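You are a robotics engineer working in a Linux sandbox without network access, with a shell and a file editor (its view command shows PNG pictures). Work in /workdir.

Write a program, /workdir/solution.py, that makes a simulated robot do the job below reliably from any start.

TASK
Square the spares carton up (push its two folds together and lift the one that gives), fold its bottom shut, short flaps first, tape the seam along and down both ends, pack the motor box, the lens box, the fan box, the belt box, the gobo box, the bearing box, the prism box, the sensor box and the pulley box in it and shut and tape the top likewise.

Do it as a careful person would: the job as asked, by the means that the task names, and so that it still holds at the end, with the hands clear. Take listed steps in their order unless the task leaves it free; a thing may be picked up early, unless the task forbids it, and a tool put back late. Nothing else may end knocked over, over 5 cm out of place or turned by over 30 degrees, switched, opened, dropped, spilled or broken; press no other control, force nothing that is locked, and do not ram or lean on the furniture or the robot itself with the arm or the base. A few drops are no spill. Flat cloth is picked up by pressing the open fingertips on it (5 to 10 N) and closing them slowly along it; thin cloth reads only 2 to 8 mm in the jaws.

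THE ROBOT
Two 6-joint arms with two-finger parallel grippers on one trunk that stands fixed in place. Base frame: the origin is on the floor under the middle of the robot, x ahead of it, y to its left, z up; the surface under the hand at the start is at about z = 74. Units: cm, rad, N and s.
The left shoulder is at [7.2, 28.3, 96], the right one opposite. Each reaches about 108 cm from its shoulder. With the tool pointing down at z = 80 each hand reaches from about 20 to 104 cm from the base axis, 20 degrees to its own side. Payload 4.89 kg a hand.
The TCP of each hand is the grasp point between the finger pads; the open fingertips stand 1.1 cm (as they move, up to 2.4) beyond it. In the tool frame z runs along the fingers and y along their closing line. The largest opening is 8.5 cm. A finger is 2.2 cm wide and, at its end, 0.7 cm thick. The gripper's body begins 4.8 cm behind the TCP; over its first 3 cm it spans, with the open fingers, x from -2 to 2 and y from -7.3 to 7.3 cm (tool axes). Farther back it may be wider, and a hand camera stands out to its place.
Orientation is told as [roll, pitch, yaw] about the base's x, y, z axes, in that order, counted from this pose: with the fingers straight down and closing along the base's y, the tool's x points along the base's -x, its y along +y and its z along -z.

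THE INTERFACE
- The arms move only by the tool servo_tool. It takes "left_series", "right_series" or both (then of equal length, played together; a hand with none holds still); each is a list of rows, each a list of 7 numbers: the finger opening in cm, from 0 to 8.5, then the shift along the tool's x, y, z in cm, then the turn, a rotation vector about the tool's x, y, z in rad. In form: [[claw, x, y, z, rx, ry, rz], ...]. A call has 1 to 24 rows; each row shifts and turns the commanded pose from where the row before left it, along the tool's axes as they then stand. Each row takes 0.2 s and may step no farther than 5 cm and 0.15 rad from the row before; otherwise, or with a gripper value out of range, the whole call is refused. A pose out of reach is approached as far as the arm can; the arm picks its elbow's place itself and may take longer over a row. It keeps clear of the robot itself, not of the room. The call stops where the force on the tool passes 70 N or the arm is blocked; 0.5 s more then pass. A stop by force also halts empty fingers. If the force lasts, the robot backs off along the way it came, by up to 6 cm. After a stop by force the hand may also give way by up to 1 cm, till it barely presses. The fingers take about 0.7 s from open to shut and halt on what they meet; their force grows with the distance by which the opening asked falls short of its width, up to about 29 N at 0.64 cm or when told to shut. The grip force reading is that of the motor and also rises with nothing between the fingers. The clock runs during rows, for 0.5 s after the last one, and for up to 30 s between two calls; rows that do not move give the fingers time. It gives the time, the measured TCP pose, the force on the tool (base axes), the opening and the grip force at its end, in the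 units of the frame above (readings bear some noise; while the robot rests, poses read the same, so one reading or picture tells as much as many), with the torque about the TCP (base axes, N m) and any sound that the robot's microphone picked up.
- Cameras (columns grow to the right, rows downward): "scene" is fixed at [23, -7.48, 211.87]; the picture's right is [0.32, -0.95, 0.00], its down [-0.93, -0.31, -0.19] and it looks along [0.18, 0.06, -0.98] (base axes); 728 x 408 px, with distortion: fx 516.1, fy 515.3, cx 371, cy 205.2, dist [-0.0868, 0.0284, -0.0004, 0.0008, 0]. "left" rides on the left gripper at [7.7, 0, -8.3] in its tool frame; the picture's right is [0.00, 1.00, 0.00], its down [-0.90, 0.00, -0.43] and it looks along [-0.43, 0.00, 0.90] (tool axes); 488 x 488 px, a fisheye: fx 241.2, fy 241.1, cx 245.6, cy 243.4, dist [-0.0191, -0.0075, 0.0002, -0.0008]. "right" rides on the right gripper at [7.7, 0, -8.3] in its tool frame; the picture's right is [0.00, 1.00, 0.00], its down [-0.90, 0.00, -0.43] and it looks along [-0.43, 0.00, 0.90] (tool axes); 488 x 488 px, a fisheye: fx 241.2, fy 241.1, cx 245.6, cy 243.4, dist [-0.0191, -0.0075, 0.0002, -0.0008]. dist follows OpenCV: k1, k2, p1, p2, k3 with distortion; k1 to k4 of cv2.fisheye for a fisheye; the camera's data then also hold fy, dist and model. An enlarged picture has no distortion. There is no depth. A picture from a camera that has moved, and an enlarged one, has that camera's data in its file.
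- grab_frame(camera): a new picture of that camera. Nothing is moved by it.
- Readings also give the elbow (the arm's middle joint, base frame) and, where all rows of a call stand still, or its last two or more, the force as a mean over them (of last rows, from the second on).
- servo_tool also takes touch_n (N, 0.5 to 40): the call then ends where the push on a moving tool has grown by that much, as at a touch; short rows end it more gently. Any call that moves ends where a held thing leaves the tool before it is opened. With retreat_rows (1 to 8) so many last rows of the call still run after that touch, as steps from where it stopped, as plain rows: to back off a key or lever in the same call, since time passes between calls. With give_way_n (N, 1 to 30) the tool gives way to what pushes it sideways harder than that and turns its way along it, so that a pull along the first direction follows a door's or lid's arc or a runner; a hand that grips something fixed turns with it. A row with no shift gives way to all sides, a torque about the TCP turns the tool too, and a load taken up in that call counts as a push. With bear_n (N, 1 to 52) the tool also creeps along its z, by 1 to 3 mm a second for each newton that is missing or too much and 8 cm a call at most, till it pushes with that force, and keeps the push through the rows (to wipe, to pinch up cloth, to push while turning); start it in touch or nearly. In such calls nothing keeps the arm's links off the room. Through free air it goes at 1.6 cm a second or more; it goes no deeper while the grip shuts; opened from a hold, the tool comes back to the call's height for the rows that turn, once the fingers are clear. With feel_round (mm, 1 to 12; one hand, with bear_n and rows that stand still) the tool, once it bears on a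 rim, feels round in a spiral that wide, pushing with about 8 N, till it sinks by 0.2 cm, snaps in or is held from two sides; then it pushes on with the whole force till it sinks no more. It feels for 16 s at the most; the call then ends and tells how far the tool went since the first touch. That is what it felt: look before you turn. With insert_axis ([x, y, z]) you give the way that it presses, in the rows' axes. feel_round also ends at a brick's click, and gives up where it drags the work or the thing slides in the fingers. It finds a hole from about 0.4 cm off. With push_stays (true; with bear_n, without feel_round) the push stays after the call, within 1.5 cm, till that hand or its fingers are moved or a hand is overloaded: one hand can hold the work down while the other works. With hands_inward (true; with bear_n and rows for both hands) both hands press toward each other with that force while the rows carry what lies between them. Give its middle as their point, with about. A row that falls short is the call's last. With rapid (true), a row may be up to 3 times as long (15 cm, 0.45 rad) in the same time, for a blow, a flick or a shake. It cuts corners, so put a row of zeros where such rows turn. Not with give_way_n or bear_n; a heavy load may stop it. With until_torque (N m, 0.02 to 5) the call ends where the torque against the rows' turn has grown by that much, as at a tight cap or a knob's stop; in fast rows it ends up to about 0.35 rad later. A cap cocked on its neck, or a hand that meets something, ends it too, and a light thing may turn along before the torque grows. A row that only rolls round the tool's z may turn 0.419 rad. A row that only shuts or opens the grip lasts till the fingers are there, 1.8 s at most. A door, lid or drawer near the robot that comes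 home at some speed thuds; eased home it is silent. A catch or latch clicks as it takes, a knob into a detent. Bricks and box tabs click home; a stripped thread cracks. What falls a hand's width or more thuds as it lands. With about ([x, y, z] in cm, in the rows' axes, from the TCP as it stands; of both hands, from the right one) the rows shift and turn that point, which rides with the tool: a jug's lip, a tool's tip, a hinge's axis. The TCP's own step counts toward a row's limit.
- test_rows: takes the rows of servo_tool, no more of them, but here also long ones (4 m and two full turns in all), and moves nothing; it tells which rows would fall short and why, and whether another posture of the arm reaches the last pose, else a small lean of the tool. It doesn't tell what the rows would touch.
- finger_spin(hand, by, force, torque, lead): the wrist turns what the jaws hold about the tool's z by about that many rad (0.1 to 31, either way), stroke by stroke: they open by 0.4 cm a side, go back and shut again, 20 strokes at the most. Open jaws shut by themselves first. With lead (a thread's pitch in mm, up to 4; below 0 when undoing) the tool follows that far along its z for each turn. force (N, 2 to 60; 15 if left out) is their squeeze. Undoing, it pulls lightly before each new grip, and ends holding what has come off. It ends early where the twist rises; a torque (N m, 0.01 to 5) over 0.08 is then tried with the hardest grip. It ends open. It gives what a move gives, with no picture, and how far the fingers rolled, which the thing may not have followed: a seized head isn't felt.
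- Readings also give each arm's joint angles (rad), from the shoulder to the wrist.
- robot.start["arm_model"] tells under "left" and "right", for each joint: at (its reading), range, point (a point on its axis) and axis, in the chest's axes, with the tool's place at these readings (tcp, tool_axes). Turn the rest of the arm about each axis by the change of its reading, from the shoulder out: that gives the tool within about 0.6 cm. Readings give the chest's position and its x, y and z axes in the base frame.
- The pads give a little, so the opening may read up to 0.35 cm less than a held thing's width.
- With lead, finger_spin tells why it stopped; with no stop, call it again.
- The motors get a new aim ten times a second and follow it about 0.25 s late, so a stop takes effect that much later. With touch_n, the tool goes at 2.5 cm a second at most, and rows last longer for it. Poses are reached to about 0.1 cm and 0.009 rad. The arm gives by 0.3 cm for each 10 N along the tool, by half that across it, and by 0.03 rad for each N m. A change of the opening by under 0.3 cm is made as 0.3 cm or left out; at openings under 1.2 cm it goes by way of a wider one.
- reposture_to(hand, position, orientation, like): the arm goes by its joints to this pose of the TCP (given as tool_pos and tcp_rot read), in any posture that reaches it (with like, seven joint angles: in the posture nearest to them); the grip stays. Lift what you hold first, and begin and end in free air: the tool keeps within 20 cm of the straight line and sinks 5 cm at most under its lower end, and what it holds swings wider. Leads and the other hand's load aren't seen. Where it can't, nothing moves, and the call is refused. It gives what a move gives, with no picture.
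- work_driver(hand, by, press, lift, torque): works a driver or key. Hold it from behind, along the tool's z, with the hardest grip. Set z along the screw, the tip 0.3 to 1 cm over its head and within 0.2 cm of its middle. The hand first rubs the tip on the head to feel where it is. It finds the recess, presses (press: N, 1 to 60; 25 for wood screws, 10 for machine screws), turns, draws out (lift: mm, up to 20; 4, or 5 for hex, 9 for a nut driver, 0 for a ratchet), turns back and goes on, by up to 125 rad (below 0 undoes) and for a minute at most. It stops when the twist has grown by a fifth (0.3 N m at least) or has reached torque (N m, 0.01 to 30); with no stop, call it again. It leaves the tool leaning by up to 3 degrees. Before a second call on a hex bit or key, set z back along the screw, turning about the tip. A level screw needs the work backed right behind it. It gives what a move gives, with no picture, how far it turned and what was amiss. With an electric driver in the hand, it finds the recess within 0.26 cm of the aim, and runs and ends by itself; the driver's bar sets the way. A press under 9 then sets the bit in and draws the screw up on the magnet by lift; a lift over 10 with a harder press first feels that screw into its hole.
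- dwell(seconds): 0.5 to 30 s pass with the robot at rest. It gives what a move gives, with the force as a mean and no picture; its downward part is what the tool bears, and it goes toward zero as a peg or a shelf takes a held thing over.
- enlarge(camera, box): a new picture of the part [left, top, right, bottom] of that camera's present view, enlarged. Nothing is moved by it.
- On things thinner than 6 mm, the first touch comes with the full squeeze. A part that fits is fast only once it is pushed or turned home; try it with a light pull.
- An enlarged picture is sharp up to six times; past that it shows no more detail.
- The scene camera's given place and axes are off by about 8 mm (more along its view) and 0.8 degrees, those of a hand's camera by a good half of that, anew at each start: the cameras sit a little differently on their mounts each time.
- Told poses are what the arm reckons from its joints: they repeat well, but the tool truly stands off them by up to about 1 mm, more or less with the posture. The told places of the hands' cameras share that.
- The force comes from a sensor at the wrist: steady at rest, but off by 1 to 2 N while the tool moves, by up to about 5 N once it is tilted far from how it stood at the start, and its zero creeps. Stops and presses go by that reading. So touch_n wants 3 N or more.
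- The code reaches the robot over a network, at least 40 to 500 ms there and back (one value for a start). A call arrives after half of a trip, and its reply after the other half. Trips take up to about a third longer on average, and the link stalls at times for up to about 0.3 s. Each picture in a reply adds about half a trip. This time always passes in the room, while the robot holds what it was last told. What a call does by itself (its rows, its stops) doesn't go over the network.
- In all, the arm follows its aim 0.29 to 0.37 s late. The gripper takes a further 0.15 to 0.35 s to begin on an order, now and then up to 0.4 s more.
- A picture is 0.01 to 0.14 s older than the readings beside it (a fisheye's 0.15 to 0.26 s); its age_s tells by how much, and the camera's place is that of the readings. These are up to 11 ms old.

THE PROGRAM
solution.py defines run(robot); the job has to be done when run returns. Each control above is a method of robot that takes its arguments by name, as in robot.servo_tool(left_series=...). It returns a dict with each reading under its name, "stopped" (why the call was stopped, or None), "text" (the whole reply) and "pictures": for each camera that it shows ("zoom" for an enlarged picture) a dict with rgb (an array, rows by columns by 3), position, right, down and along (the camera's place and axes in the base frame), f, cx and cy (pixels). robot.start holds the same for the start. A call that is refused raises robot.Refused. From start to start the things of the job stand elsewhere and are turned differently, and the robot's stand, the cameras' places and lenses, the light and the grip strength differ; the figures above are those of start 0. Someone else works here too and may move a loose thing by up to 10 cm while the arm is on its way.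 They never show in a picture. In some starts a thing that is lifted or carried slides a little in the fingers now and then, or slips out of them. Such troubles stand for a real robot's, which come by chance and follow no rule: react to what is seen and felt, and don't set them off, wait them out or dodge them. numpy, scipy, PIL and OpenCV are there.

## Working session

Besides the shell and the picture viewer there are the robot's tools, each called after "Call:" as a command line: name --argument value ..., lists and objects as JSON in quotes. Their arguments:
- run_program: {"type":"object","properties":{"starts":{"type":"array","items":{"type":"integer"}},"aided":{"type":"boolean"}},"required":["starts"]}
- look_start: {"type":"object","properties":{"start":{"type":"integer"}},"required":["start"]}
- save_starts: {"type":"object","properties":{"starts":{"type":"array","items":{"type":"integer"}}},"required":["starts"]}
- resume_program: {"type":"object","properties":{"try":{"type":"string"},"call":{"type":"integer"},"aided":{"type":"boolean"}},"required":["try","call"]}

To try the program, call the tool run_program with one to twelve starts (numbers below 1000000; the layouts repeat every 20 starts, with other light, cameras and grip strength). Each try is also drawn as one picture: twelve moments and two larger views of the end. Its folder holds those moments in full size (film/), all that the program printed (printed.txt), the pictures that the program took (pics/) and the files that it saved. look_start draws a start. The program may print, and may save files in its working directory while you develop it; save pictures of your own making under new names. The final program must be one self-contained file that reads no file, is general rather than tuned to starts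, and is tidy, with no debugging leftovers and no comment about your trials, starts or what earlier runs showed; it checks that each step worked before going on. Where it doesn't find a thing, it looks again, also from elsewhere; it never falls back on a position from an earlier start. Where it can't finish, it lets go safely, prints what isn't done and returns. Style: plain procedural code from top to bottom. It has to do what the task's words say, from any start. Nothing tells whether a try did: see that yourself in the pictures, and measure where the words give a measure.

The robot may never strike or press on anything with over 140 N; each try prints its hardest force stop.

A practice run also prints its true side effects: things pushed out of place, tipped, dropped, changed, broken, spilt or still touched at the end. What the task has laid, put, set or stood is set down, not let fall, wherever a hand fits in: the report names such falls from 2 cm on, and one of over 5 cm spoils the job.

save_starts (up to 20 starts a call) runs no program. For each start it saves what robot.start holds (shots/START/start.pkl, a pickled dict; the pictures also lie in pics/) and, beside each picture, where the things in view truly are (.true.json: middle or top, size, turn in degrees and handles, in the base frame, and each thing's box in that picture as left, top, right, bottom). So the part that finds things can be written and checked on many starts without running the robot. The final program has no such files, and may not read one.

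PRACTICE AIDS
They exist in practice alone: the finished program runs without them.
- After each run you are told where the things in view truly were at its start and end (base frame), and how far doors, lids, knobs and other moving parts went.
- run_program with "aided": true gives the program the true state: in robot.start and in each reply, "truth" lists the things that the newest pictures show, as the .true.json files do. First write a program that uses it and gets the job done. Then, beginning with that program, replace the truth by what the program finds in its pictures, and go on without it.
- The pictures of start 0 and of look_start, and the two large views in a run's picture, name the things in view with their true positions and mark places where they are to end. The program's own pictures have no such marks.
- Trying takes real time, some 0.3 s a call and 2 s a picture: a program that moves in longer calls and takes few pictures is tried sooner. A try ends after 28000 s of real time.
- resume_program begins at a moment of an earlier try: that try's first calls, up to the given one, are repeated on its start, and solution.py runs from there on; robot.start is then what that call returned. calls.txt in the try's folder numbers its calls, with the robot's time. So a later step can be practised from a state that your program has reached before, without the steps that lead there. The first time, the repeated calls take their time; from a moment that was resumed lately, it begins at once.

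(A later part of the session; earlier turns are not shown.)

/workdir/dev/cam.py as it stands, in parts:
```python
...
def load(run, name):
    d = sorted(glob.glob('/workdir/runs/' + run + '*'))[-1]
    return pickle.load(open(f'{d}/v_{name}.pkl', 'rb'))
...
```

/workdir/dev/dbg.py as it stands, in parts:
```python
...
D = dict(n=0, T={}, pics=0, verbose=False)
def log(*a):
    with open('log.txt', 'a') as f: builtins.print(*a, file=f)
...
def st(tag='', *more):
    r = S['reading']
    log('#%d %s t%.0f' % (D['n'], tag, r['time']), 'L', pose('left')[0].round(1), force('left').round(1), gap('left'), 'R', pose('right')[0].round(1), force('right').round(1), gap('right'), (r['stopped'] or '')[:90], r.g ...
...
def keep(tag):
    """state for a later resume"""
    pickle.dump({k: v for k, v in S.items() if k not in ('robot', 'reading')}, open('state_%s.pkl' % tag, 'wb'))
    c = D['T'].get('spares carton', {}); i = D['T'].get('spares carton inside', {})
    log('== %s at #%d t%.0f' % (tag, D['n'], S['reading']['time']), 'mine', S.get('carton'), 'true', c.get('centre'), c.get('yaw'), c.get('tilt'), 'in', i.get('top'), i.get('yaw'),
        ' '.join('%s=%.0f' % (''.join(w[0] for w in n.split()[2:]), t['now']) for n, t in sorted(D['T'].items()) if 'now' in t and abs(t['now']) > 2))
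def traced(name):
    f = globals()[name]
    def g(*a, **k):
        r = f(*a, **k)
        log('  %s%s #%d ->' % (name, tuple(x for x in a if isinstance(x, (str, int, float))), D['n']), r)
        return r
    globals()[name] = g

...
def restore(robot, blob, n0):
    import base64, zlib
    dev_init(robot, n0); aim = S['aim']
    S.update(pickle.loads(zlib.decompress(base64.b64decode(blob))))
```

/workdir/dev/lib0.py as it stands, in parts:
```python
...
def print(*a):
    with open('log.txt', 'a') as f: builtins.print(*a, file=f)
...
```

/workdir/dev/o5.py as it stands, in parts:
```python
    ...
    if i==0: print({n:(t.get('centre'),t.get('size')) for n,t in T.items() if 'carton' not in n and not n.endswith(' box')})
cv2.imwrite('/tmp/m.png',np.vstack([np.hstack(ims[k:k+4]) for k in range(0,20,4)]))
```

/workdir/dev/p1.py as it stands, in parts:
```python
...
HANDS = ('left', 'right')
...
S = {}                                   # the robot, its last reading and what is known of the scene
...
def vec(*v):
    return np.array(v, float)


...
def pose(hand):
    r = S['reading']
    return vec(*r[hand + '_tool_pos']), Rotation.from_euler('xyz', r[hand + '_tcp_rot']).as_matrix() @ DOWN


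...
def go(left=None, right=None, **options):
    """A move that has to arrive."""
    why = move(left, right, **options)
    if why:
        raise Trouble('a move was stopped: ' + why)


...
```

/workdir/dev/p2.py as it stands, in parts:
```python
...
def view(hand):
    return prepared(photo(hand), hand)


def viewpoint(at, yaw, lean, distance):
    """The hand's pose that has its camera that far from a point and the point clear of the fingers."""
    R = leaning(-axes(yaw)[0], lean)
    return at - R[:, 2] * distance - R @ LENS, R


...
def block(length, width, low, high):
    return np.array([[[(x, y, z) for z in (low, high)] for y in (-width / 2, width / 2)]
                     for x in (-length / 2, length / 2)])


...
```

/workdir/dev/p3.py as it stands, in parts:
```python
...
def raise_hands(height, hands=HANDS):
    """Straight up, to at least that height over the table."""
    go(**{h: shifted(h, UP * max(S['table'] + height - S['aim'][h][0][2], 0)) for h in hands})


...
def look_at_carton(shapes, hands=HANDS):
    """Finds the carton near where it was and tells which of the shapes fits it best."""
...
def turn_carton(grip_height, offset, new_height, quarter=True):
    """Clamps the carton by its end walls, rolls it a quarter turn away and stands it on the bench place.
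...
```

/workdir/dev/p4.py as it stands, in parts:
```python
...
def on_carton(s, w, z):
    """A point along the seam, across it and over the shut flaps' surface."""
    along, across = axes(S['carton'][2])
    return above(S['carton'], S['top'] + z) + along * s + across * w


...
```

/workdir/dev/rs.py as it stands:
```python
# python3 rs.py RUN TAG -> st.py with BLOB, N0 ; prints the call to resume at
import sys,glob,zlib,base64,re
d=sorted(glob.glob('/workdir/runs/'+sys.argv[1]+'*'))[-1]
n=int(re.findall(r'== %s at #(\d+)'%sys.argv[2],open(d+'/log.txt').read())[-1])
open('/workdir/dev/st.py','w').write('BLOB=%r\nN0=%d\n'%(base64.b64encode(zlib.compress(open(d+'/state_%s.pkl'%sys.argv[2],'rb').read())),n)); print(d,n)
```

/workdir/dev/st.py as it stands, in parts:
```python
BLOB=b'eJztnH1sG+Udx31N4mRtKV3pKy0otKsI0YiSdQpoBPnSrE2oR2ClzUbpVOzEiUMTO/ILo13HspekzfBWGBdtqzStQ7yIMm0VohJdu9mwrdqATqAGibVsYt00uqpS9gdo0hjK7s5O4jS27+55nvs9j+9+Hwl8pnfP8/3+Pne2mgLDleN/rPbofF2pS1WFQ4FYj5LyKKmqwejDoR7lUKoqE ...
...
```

```bash
cd /workdir/dev; cat ../runs/055*/log.txt | cut -c1-220
```

```text
   roll 11.35 -6 110 face 1.85 push 0.2 [-0.3 -0.4  0.3] 2.21 None [-3.5  1.1 18.8]
   roll 11.35 -6 110 face 1.57 push 1.7 [ 0.9 -1.4  0.5] 2.21 None [-3.8  1.5 19.3]
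   roll 11.35 -6 110 face 1.45 push 3.9 [ 1.9 -3.4  0.4] 2.21 None [-3.5  1.  18.7]
   roll 11.35 -5 110 face 1.28 push 2.5 [ 0.9 -2.4 -0.5] 2.21 None [-3.7  1.2 19. ]
   roll 11.35 -3.5 110 face 1.21 push 3.7 [ 2.1 -3.  -0.8] 2.21 rip [-3.4  0.9 18.6]
   roll 11.35 -2 110 face 1.16 push 3.8 [ 2.2 -3.1 -0.5] 2.21 rip [-3.6  1.1 19. ]
   roll 11.35 -0.5 110 face 1.10 push 3.8 [ 2.  -3.2 -0.7] 2.21 None [-3.5  1.1 18.7]
   roll 11.35 0.6 110 face 0.85 push -0.4 [ 0.3  0.7 -0.2] 2.21 None [-3.1  0.9 18.6]
   roll 10.6 0 70 face 1.92 push 0.2 [0.3 0.  0.2] 2.21 None [-3.2  0.7 18.7]
   roll 10.6 0 70 face 1.63 push 0.4 [ 0.2 -1.   0.4] 2.21 None [-3.2  0.9 18.4]
   roll 10.6 0 70 face 1.34 push 0.7 [-0.4 -0.4  0.7] 2.21 None [-3.5  1.  18.6]
   roll 10.6 0 70 face 1.05 push 1.1 [ 0.4 -0.1  1.1] 2.21 None [-3.   0.9 18.5]
   roll 10.6 0 70 face 0.93 push 8.0 [-0.5 -0.1  8. ] 2.21 rip [-2.6  0.3 18.1]
   roll 10.4 0 70 face 0.94 push 9.7 [-0.7 -1.3  9.7] 2.21 None [-2.4  0.2 18.4]
   roll 10 0 70 face 0.93 push 8.3 [ 0.7 -1.6  8.3] 2.21 None [-2.6  0.2 18.3]
   roll 9 0 70 face 0.87 push 7.0 [ 0.8 -1.3  7. ] 2.21 rip [-2.5  0.2 18.3]
   roll 8 0 70 face 0.89 push 9.8 [ 0.7 -1.2  9.8] 2.21 None [-2.2  0.5 18.2]
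#281 servo t480 L [46.6 -9.1 98.6] [-0.4 -0.1 -0.1] 6.94 R [ 53.1 -18.5 111.2] [1.1 0.  3.4] 2.21 stopped in row 3 (left hand): the held thing left the tool; the commanded pose is now the  
    t1 #283 [44.1, -19.4, 86.4] -55.0 90 in [50.4, -15.0, 90.6] -55.0 bbf=90.3 bw=91.4 fbf=90.3 rbf=90.0
   roll 6.5 0 66 face 0.97 push 11.6 [ 0.9 -1.3 11.6] 2.21 rip [-0.2 -0.5  0.4]
   roll 4.5 0 66 face 1.00 push 9.9 [ 0.4 -1.5  9.9] 2.21 rip [-0.1 -0.4  0.5]
   roll 2 0 66 face 0.97 push 8.2 [ 0.  -1.   8.2] 2.21 rip [-0.2 -0.5  0.4]
   roll -0.5 0 66 face 1.02 push 10.6 [ 0.5 -1.6 10.6] 2.21 rip [ 0.  -0.3  0.4]
   roll -3 0 66 face 0.99 push 8.0 [ 0.6 -1.2  8. ] 2.21 rip [-0.1 -0.4  0.2]
   roll -5.5 0 66 face 1.01 push 9.5 [ 1.2 -1.5  9.5] 2.21 rip [-0.2 -0.4  0.3]
   roll -8 0 66 face 1.03 push 9.6 [ 1.  -1.5  9.6] 2.21 rip [ 0.  -0.5  0.4]
   roll -9.5 0 66 face 1.08 push 10.7 [ 0.3 -1.6 10.7] 2.21 rip [-0.1 -0.4  0.4]
    t2 #292 [44.0, -19.5, 86.4] -55.0 90 in [50.2, -15.1, 90.6] -55.0 bbf=90.3 bw=91.4 lbf=90.0 lw=88.6
   roll -10 0 50 face 1.07 push 4.8 [ 0.2 -0.4  4.8] 2.21 None [ 0.  -0.3  0.5]
   roll -10 0 30 face 1.11 push 5.6 [ 0.4 -0.9  5.6] 2.21 None [ 0.  -0.3  0.2]
-0.11566077033810498
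    t3 #302 [43.9, -19.5, 86.4] -55.0 90 in [50.2, -15.1, 90.6] -55.0 bbf=90.3 bw=91.4 fbf=90.3 rbf=90.0 rw=88.6
   roll -11 0 30 face 1.07 push 4.4 [-0.5  0.3  4.4] 2.21 None [-4.3  4.8 26.3]
   roll -11.8 0 30 face 0.82 push 1.2 [ 0.2 -0.8  1.2] 2.21 None [-4.6  4.8 26.6]
   roll -11.35 -1 5 face 2.02 push 0.6 [-0.5  0.4 -1.3] 2.21 None [-4.3  4.5 26.7]
   roll -11.35 -1 5 face 1.72 push 0.5 [-0.1  0.5 -0.6] 2.21 None [-4.2  4.6 26.5]
   roll -11.35 -1 5 face 1.41 push 0.1 [-0.5 -0.2 -0.8] 2.21 None [-4.1  4.6 26.6]
   roll -11.35 -1 5 face 1.11 push -0.0 [-0.4 -0.3 -1.2] 2.21 None [-4.2  4.4 26.6]
   roll -11.35 -1 5 face 0.82 push 0.6 [-0.7  0.2 -1.1] 2.21 None [-4.1  4.3 26.3]
   roll -11.35 -1 5 face 0.65 push 7.7 [-3.8  6.7 -0.3] 2.21 rip [-2.7  2.3 26.4]
   roll -11.35 -1.3 5 face 0.68 push 6.9 [-4.1  5.6 -0.5] 2.21 None [-2.9  2.2 26.3]
   roll -11.35 -1.7 5 face 0.69 push 5.3 [-3.1  4.3 -1. ] 2.21 None [-3.5  3.3 26.5]
   roll -11.35 -2.2 5 face 0.74 push 7.7 [-4.8  6.   0. ] 2.21 rip [-2.8  2.7 26.3]
   roll -11.35 -2.8 5 face 0.72 push 4.2 [-3.   3.  -0.9] 2.21 None [-3.5  3.6 26. ]
   roll -11.35 -3.5 5 face 0.74 push 5.9 [-3.1  5.   0.1] 2.21 None [-3.3  3.2 26.1]
   roll -11.35 -4.2 5 face 0.74 push 5.4 [-3.1  4.4  0.4] 2.21 rip [-3.5  3.7 26.1]
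   roll -11.35 -5 5 face 0.73 push 4.0 [-2.1  3.4 -0.2] 2.21 None [-3.1  2.8 26.2]
   roll -11.35 -5.7 5 face 0.74 push 5.9 [-3.7  4.6 -0.5] 2.21 None [-3.2  2.8 26.1]
   roll -11.35 -6.3 5 face 0.73 push 4.1 [-2.6  3.2 -0.4] 2.21 None [-3.1  3.  26. ]
    t4 #323 [44.0, -19.6, 86.4] -55.0 90 in [50.3, -15.2, 90.6] -55.0 bbf=90.3 bw=91.4 fbf=90.3 rbf=90.0 rw=88.6
   roll -11.35 -6.3 15 face 0.75 push 5.2 [-3.   4.2 -1.1] 2.21 None [-3.5  3.  26.4]
   roll -11.35 -6.3 25 face 0.75 push 4.0 [-1.9  3.5 -2.1] 2.21 None [-3.1  3.4 26.3]
   roll -11.35 -6.3 35 face 0.76 push 4.1 [-1.3  4.1 -2.2] 2.21 None [-2.9  3.3 26.4]
   roll -11.35 -6.3 44 face 0.82 push 5.2 [-2.4  4.7  0.2] 2.21 None [-2.8  2.1 26. ]
#328 servo t538 L [ 54.  -19.8  92.8] [-3.   2.5 26.1] 7.24 R [ 38.3   3.4 101.6] [-1.5  4.3 -2.1] 2.21  snap
   roll -11.35 -6.3 48 face 0.88 push 4.9 [-3.2  3.8 -1.1] 2.21 snap [-3.   2.5 26.1]
#330 servo t543 L [ 54.  -19.7  99.4] [-0.5 -0.1 -0.2] 6.94 R [ 38.    3.8 114.4] [ 1.  -0.3 -1.8] 2.21 stopped in row 3 (left hand): the held thing left the tool; the commanded pose is now the  
    t5 #332 [44.0, -19.6, 86.4] -55.0 90 in [50.3, -15.2, 90.6] -55.0 bbf=90.3 bw=91.4 lbf=90.0 lw=88.6
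== taped at #334 t552 mine [ 50.56 -14.81 -55.73] true [44.0, -19.6, 86.4] -55.0 90 in [50.3, -15.2, 90.6] -55.0 bbf=90 bw=91 fbf=90 lbf=90 lw=89 rbf=90 rw=89
#336 down t557 L [ 64.7   3.4 104. ] [-0.4 -0.2  0.1] 6.94 R [ 50.4 -70.8  93.4] [ 2.4  0.8 -0.7] 2.21 stopped in row 10 (right hand): the force on the tool changed by as much as was asked; the 
#337 lying t563 L [ 64.7   3.4 104. ] [-0.1 -0.4  0.1] 6.94 R [ 39.5 -62.8  76.8] [-1.9  1.9  2.3] 2.21  
== back at #339 t567 mine [ 50.56 -14.81 -55.73] true [44.0, -19.6, 86.4] -55.0 90 in [50.3, -15.2, 90.6] -55.0 bbf=90 bw=91 fbf=90 lbf=90 lw=89 rbf=90 rw=89
  fit_block(12, 30) #344 -> (array([ 50.31, -15.44, -54.95]), 0.9381365094866071)
```

```bash
cd /workdir/dev; cat > qv.py <<'E'
# python3 qv.py RUN cols scale calls... -> /tmp/m.png of pickled pictures (crop optional via env CROP=l,t,r,b)
import sys,glob,pickle,os,cv2,numpy as np
d=sorted(glob.glob('/workdir/runs/'+sys.argv[1]+'*'))[-1]; cols=int(sys.argv[2]); sc=float(sys.argv[3])
ns=sys.argv[4:] or [f[-8:-4].strip('q/') for f in sorted(glob.glob(d+'/q*.pkl'))]
ims=[]
for n in ns:
    im=pickle.load(open(d+'/q%03d.pkl'%int(n),'rb'))['rgb'][...,::-1]
    if os.environ.get('CROP'): l,t,r,b=map(int,os.environ['CROP'].split(',')); im=im[t:b,l:r]
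    im=cv2.resize(im,None,fx=sc,fy=sc,interpolation=cv2.INTER_CUBIC); cv2.putText(im,str(n),(4,16),0,0.6,(0,255,255),2); ims.append(im)
h=max(i.shape[0] for i in ims); w=max(i.shape[1] for i in ims)
W=np.zeros((h*-(-len(ims)//cols),w*cols,3),np.uint8)
for k,i in enumerate(ims): W[k//cols*h:k//cols*h+i.shape[0],k%cols*w:k%cols*w+i.shape[1]]=i
cv2.imwrite('/tmp/m.png',W); print(W.shape,ns)
E
ls ../runs/055*/q*; CROP=100,40,400,300 python3 qv.py 055 2 2.5 343 344
```

```text
../runs/055_start1/q283.pkl
../runs/055_start1/q292.pkl
../runs/055_start1/q302.pkl
../runs/055_start1/q323.pkl
../runs/055_start1/q332.pkl
../runs/055_start1/q343.pkl
../runs/055_start1/q344.pkl
(650, 1500, 3) ['343', '344']
```

View /tmp/m.png

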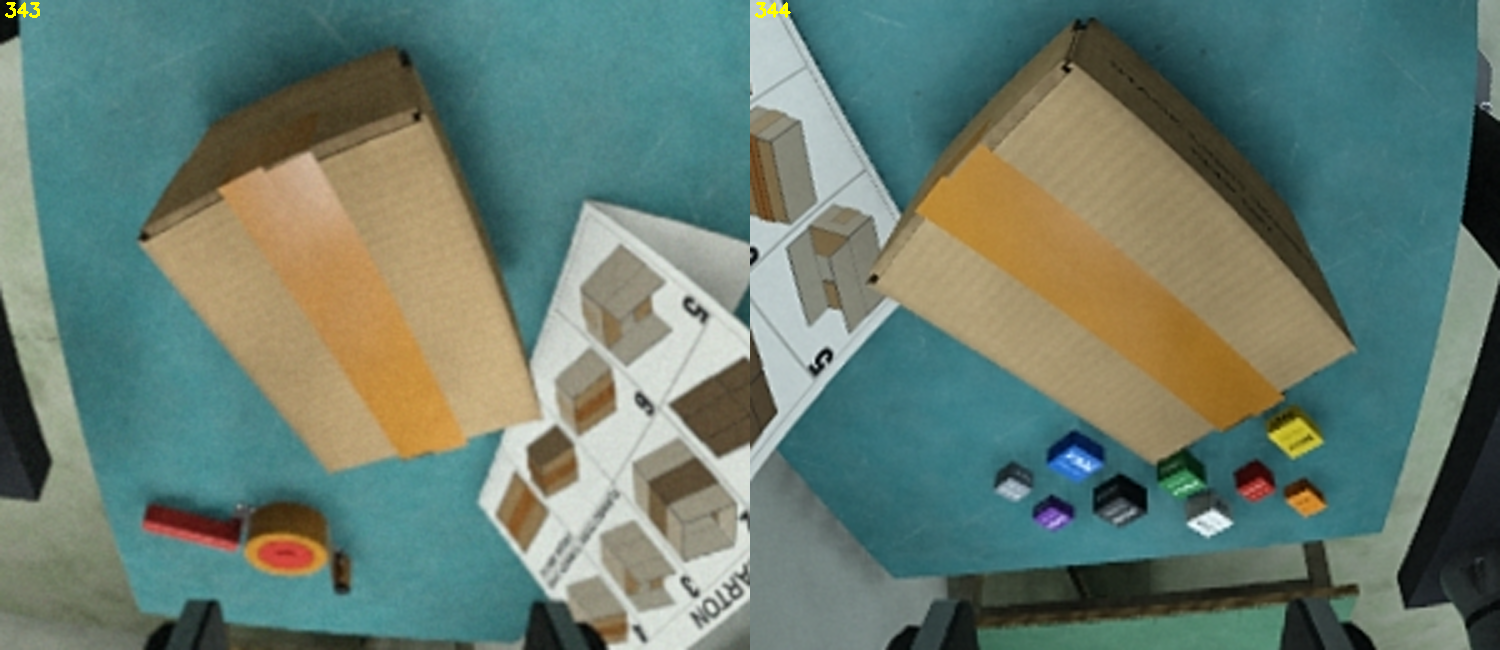

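View /workdir/runs/055_start1/film.png

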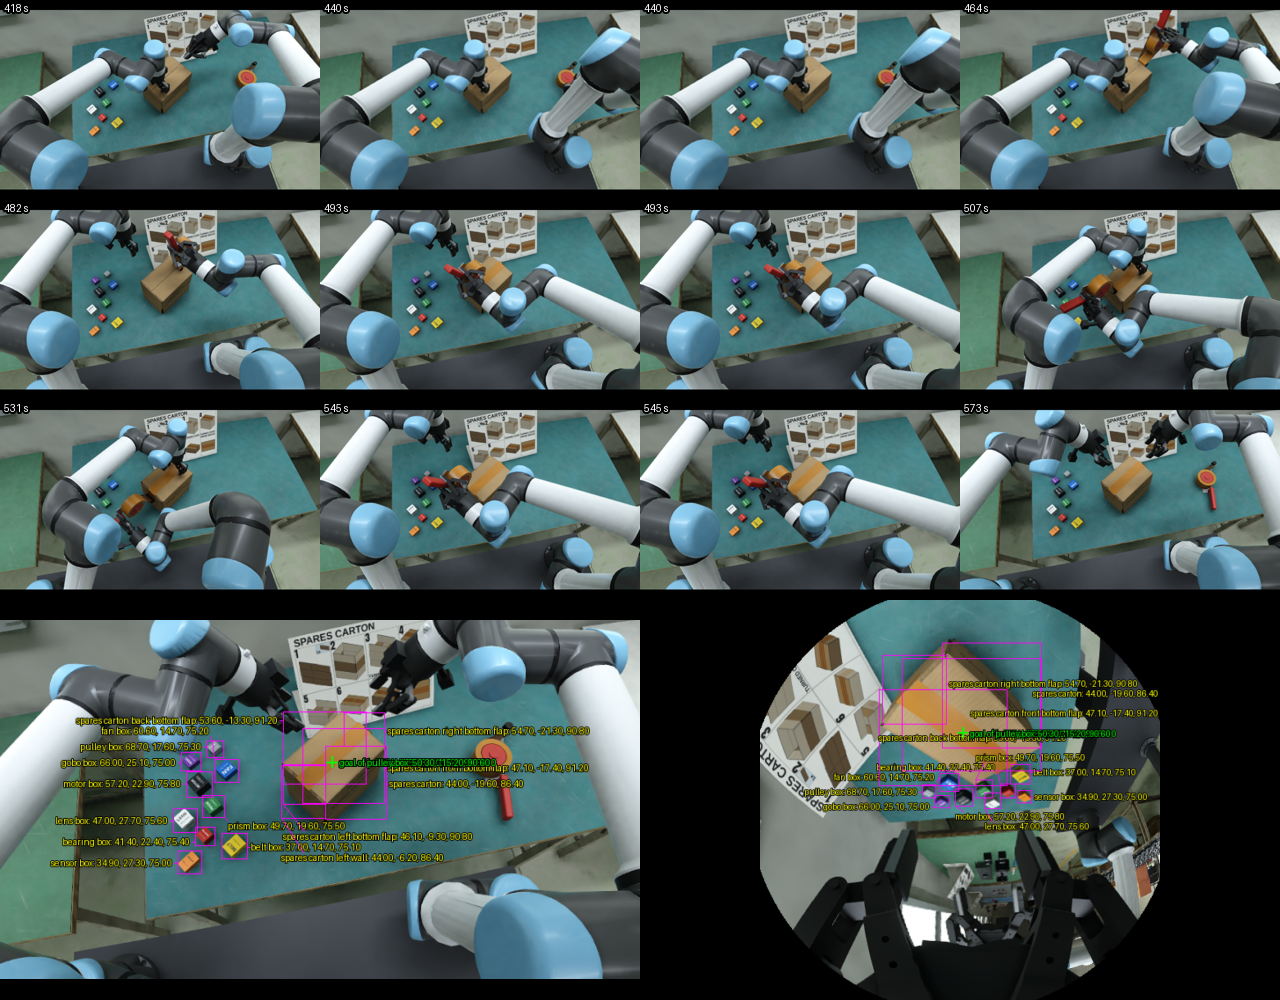

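```bash
cd /workdir/dev; cat > t2.py <<'E'
def run(robot):
    restore(robot,BLOB,344); D['verbose']=False
    S['aim']={h:pose(h) for h in HANDS}
    for n in ('fit_block','look_at_gun','close_in'): traced(n)
    try:
        S['carton']=vec(50.31,-15.44,-54.95); yaw=S['carton'][2]
        go(left=viewpoint(on_carton(-11.35,0,-4),yaw,55,24),right=viewpoint(on_carton(11.35,0,-4),yaw+180,55,24))
        st('v'); view('left'); view('right')
        raise_hands(32)
        D['verbose']=True
        turn_carton(12.35,0,7.85); look_at_carton([block(22.7,17.5,0,15.7)]); keep('side')
        turn_carton(7.85,3.6,5.15); look_at_carton([block(22.7,15.7,0,17.5)]); keep('upright')
    except Exception: log(traceback.format_exc())
E
python3 rs.py 055 back; ./mk.sh p1.py p2.py p3.py p4.py dbg.py st.py t2.py
```

```text
/workdir/runs/055_start1 339
```

Call:
resume_program --try "055_start1" --call 344 --aided true

```text
start 1: the program ran to its end; ended at 579 s after 6 calls; force stops 0; side effects: none; picture: runs/056_start1/film.png
truly, at the start (base frame, cm): spares carton middle [33.5, -19.1, 74.2], turned -72.0 degrees; motor box middle [63.7, 5.4, 75.8], turned 55.0 degrees; spares carton inside top [29.5, -20.4, 81.8], turned -72.0 degrees; lens box middle [42.8, 3.0, 75.6], turned -18.0 degrees; fan box middle [60.6, 13.6, 75.2], turned 136.0 degrees; belt box middle [36.9, 10.7, 75.1], turned 36.0 degrees; gobo box middle [57.6, -7.7, 75.0], turned -5.0 degrees; bearing box middle [49.2, 9.8, 75.4], turned -174.0 degrees; prism box middle [49.7, 19.6, 75.5], turned 31.0 degrees; sensor box middle [52.4, -19.4, 75.0], turned 177.0 degrees; pulley box middle [47.1, -4.0, 75.3], turned -54.0 degrees; spares carton back top flap middle [46.4, -30.7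, 75.1], turned to 0.0 degrees (shut 90.0, open 0.0); spares carton back wall middle [38.2, -33.4, 75.1], turned to 178.0 degrees (shut 90.0, open 0.0); spares carton back bottom flap middle [30.0, -36.1, 75.1], turned to 0.0 degrees (shut 90.0, open 0.0); red tape gun middle [44.4, -62.5, 76.9], turned -15.0 degrees; spares carton front top flap middle [41.7, -16.4, 74.2], turned to 0.0 degrees (shut 90.0, open 0.0)
truly, at the end (base frame, cm): spares carton middle [44.0, -19.6, 86.4], turned -55.0 degrees; motor box middle [57.2, 22.9, 75.8], turned 34.0 degrees; spares carton inside top [50.3, -15.2, 90.6], turned -55.0 degrees; lens box middle [47.0, 27.7, 75.6], turned -55.0 degrees; fan box middle [60.6, 14.7, 75.2], turned 125.0 degrees; gobo box middle [66.0, 25.1, 75.0], turned 35.0 degrees; bearing box middle [41.4, 22.4, 75.4], turned -145.0 degrees; prism box middle [49.7, 19.6, 75.5], turned 31.0 degrees; sensor box middle [34.9, 27.3, 75.0], turned -145.0 degrees; pulley box middle [68.7, 17.6, 75.3], turned -55.0 degrees; spares carton left bottom flap middle [46.1, -9.3, 90.8], turned to 90.0 degrees (shut 90.0, open 0.0); spares carton right bottom flap middle [54.7, -21.3, 90.8], turned to 90.0 degrees (shut 90.0, open 0.0); spares carton left wall middle [44.0, -6.2, 86.4], turned to 88.6 degrees (shut 90.0, open 0.0); spares carton right wall middle [56.8, -24.5, 86.4], turned to 88.6 degrees (shut 90.0, open 0.0); spares carton front bottom flap middle [47.1, -17.4, 91.2], turned to 90.3 degrees (shut 90.0, open 0.0); spares carton back bottom flap middle [53.6, -13.3, 91.2], turned to 90.3 degrees (shut 90.0, open 0.0)
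truly, parts that move: spares carton back top flap turns from 90 (shut) to 0 (open) degrees: 0 at the start, 0 to 0 on the way, 0 at the end; spares carton back wall turns from 90 (shut) to 0 (open) degrees: 178 at the start, 91.4 to 178 on the way, 91.4 at the end; spares carton back bottom flap turns from 90 (shut) to 0 (open) degrees: 0 at the start, 0 to 90.3 on the way, 90.3 at the end; spares carton front top flap turns from 90 (shut) to 0 (open) degrees: 0 at the start, 0 to 0 on the way, 0 at the end; spares carton left bottom flap turns from 90 (shut) to 0 (open) degrees: 90 at the start, 90 to 90 on the way, 90 at the end; spares carton left wall turns from 90 (shut) to 0 (open) degrees: 88.6 at the start, 88.6 to 88.6 on the way, 88.6 at the end; spares carton front bottom flap turns from 90 (shut) to 0 (open) degrees: 90.3 at the start, 90.3 to 90.3 on the way, 90.3 at the end; spares carton right bottom flap turns from 90 (shut) to 0 (open) degrees: 90 at the start, 89.9 to 90 on the way, 90 at the end
```

```bash
cd /workdir/dev; cat ../runs/056*/log.txt | cut -c1-220; CROP=100,0,400,290 python3 qv.py 056 3 1.7
```

```text
#345 v t575 L [ 39.    0.9 102.8] [ 0.8 -3.1  0.1] 6.94 R [ 61.7 -31.6 102.7] [ 0.6 -0.5  0.6] 6.09  
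#350 servo t579 L [ 38.9   0.2 103.4] [ 0.6 -2.5 -0.1] 6.05 R [ 61.3 -31.4 103.8] [0.7 1.2 2. ] 6.09  
#350 SHORT t579 L [ 38.9   0.2 103.4] [ 0.6 -2.5 -0.1] 6.05 R [ 61.3 -31.4 103.8] [0.7 1.2 2. ] 6.09   the left hand fell short {} [0.784, 0.072, 0.0, 2.379, 3.423, 1.866, -0.616]
Traceback (most recent call last):
  File "solution.py", line 1215, in run
    turn_carton(12.35,0,7.85); look_at_carton([block(22.7,17.5,0,15.7)]); keep('side')
    ~~~~~~~~~~~^^^^^^^^^^^^^^
  File "solution.py", line 894, in turn_carton
    go(**clamping(middle + UP * 16, yaw, 17, spin))
    ~~^^^^^^^^^^^^^^^^^^^^^^^^^^^^^^^^^^^^^^^^^^^^^
  File "solution.py", line 171, in go
    raise Trouble('a move was stopped: ' + why)
<run_path>.Trouble: a move was stopped: the left hand fell short

(493, 1530, 3) ['347', '348']
```

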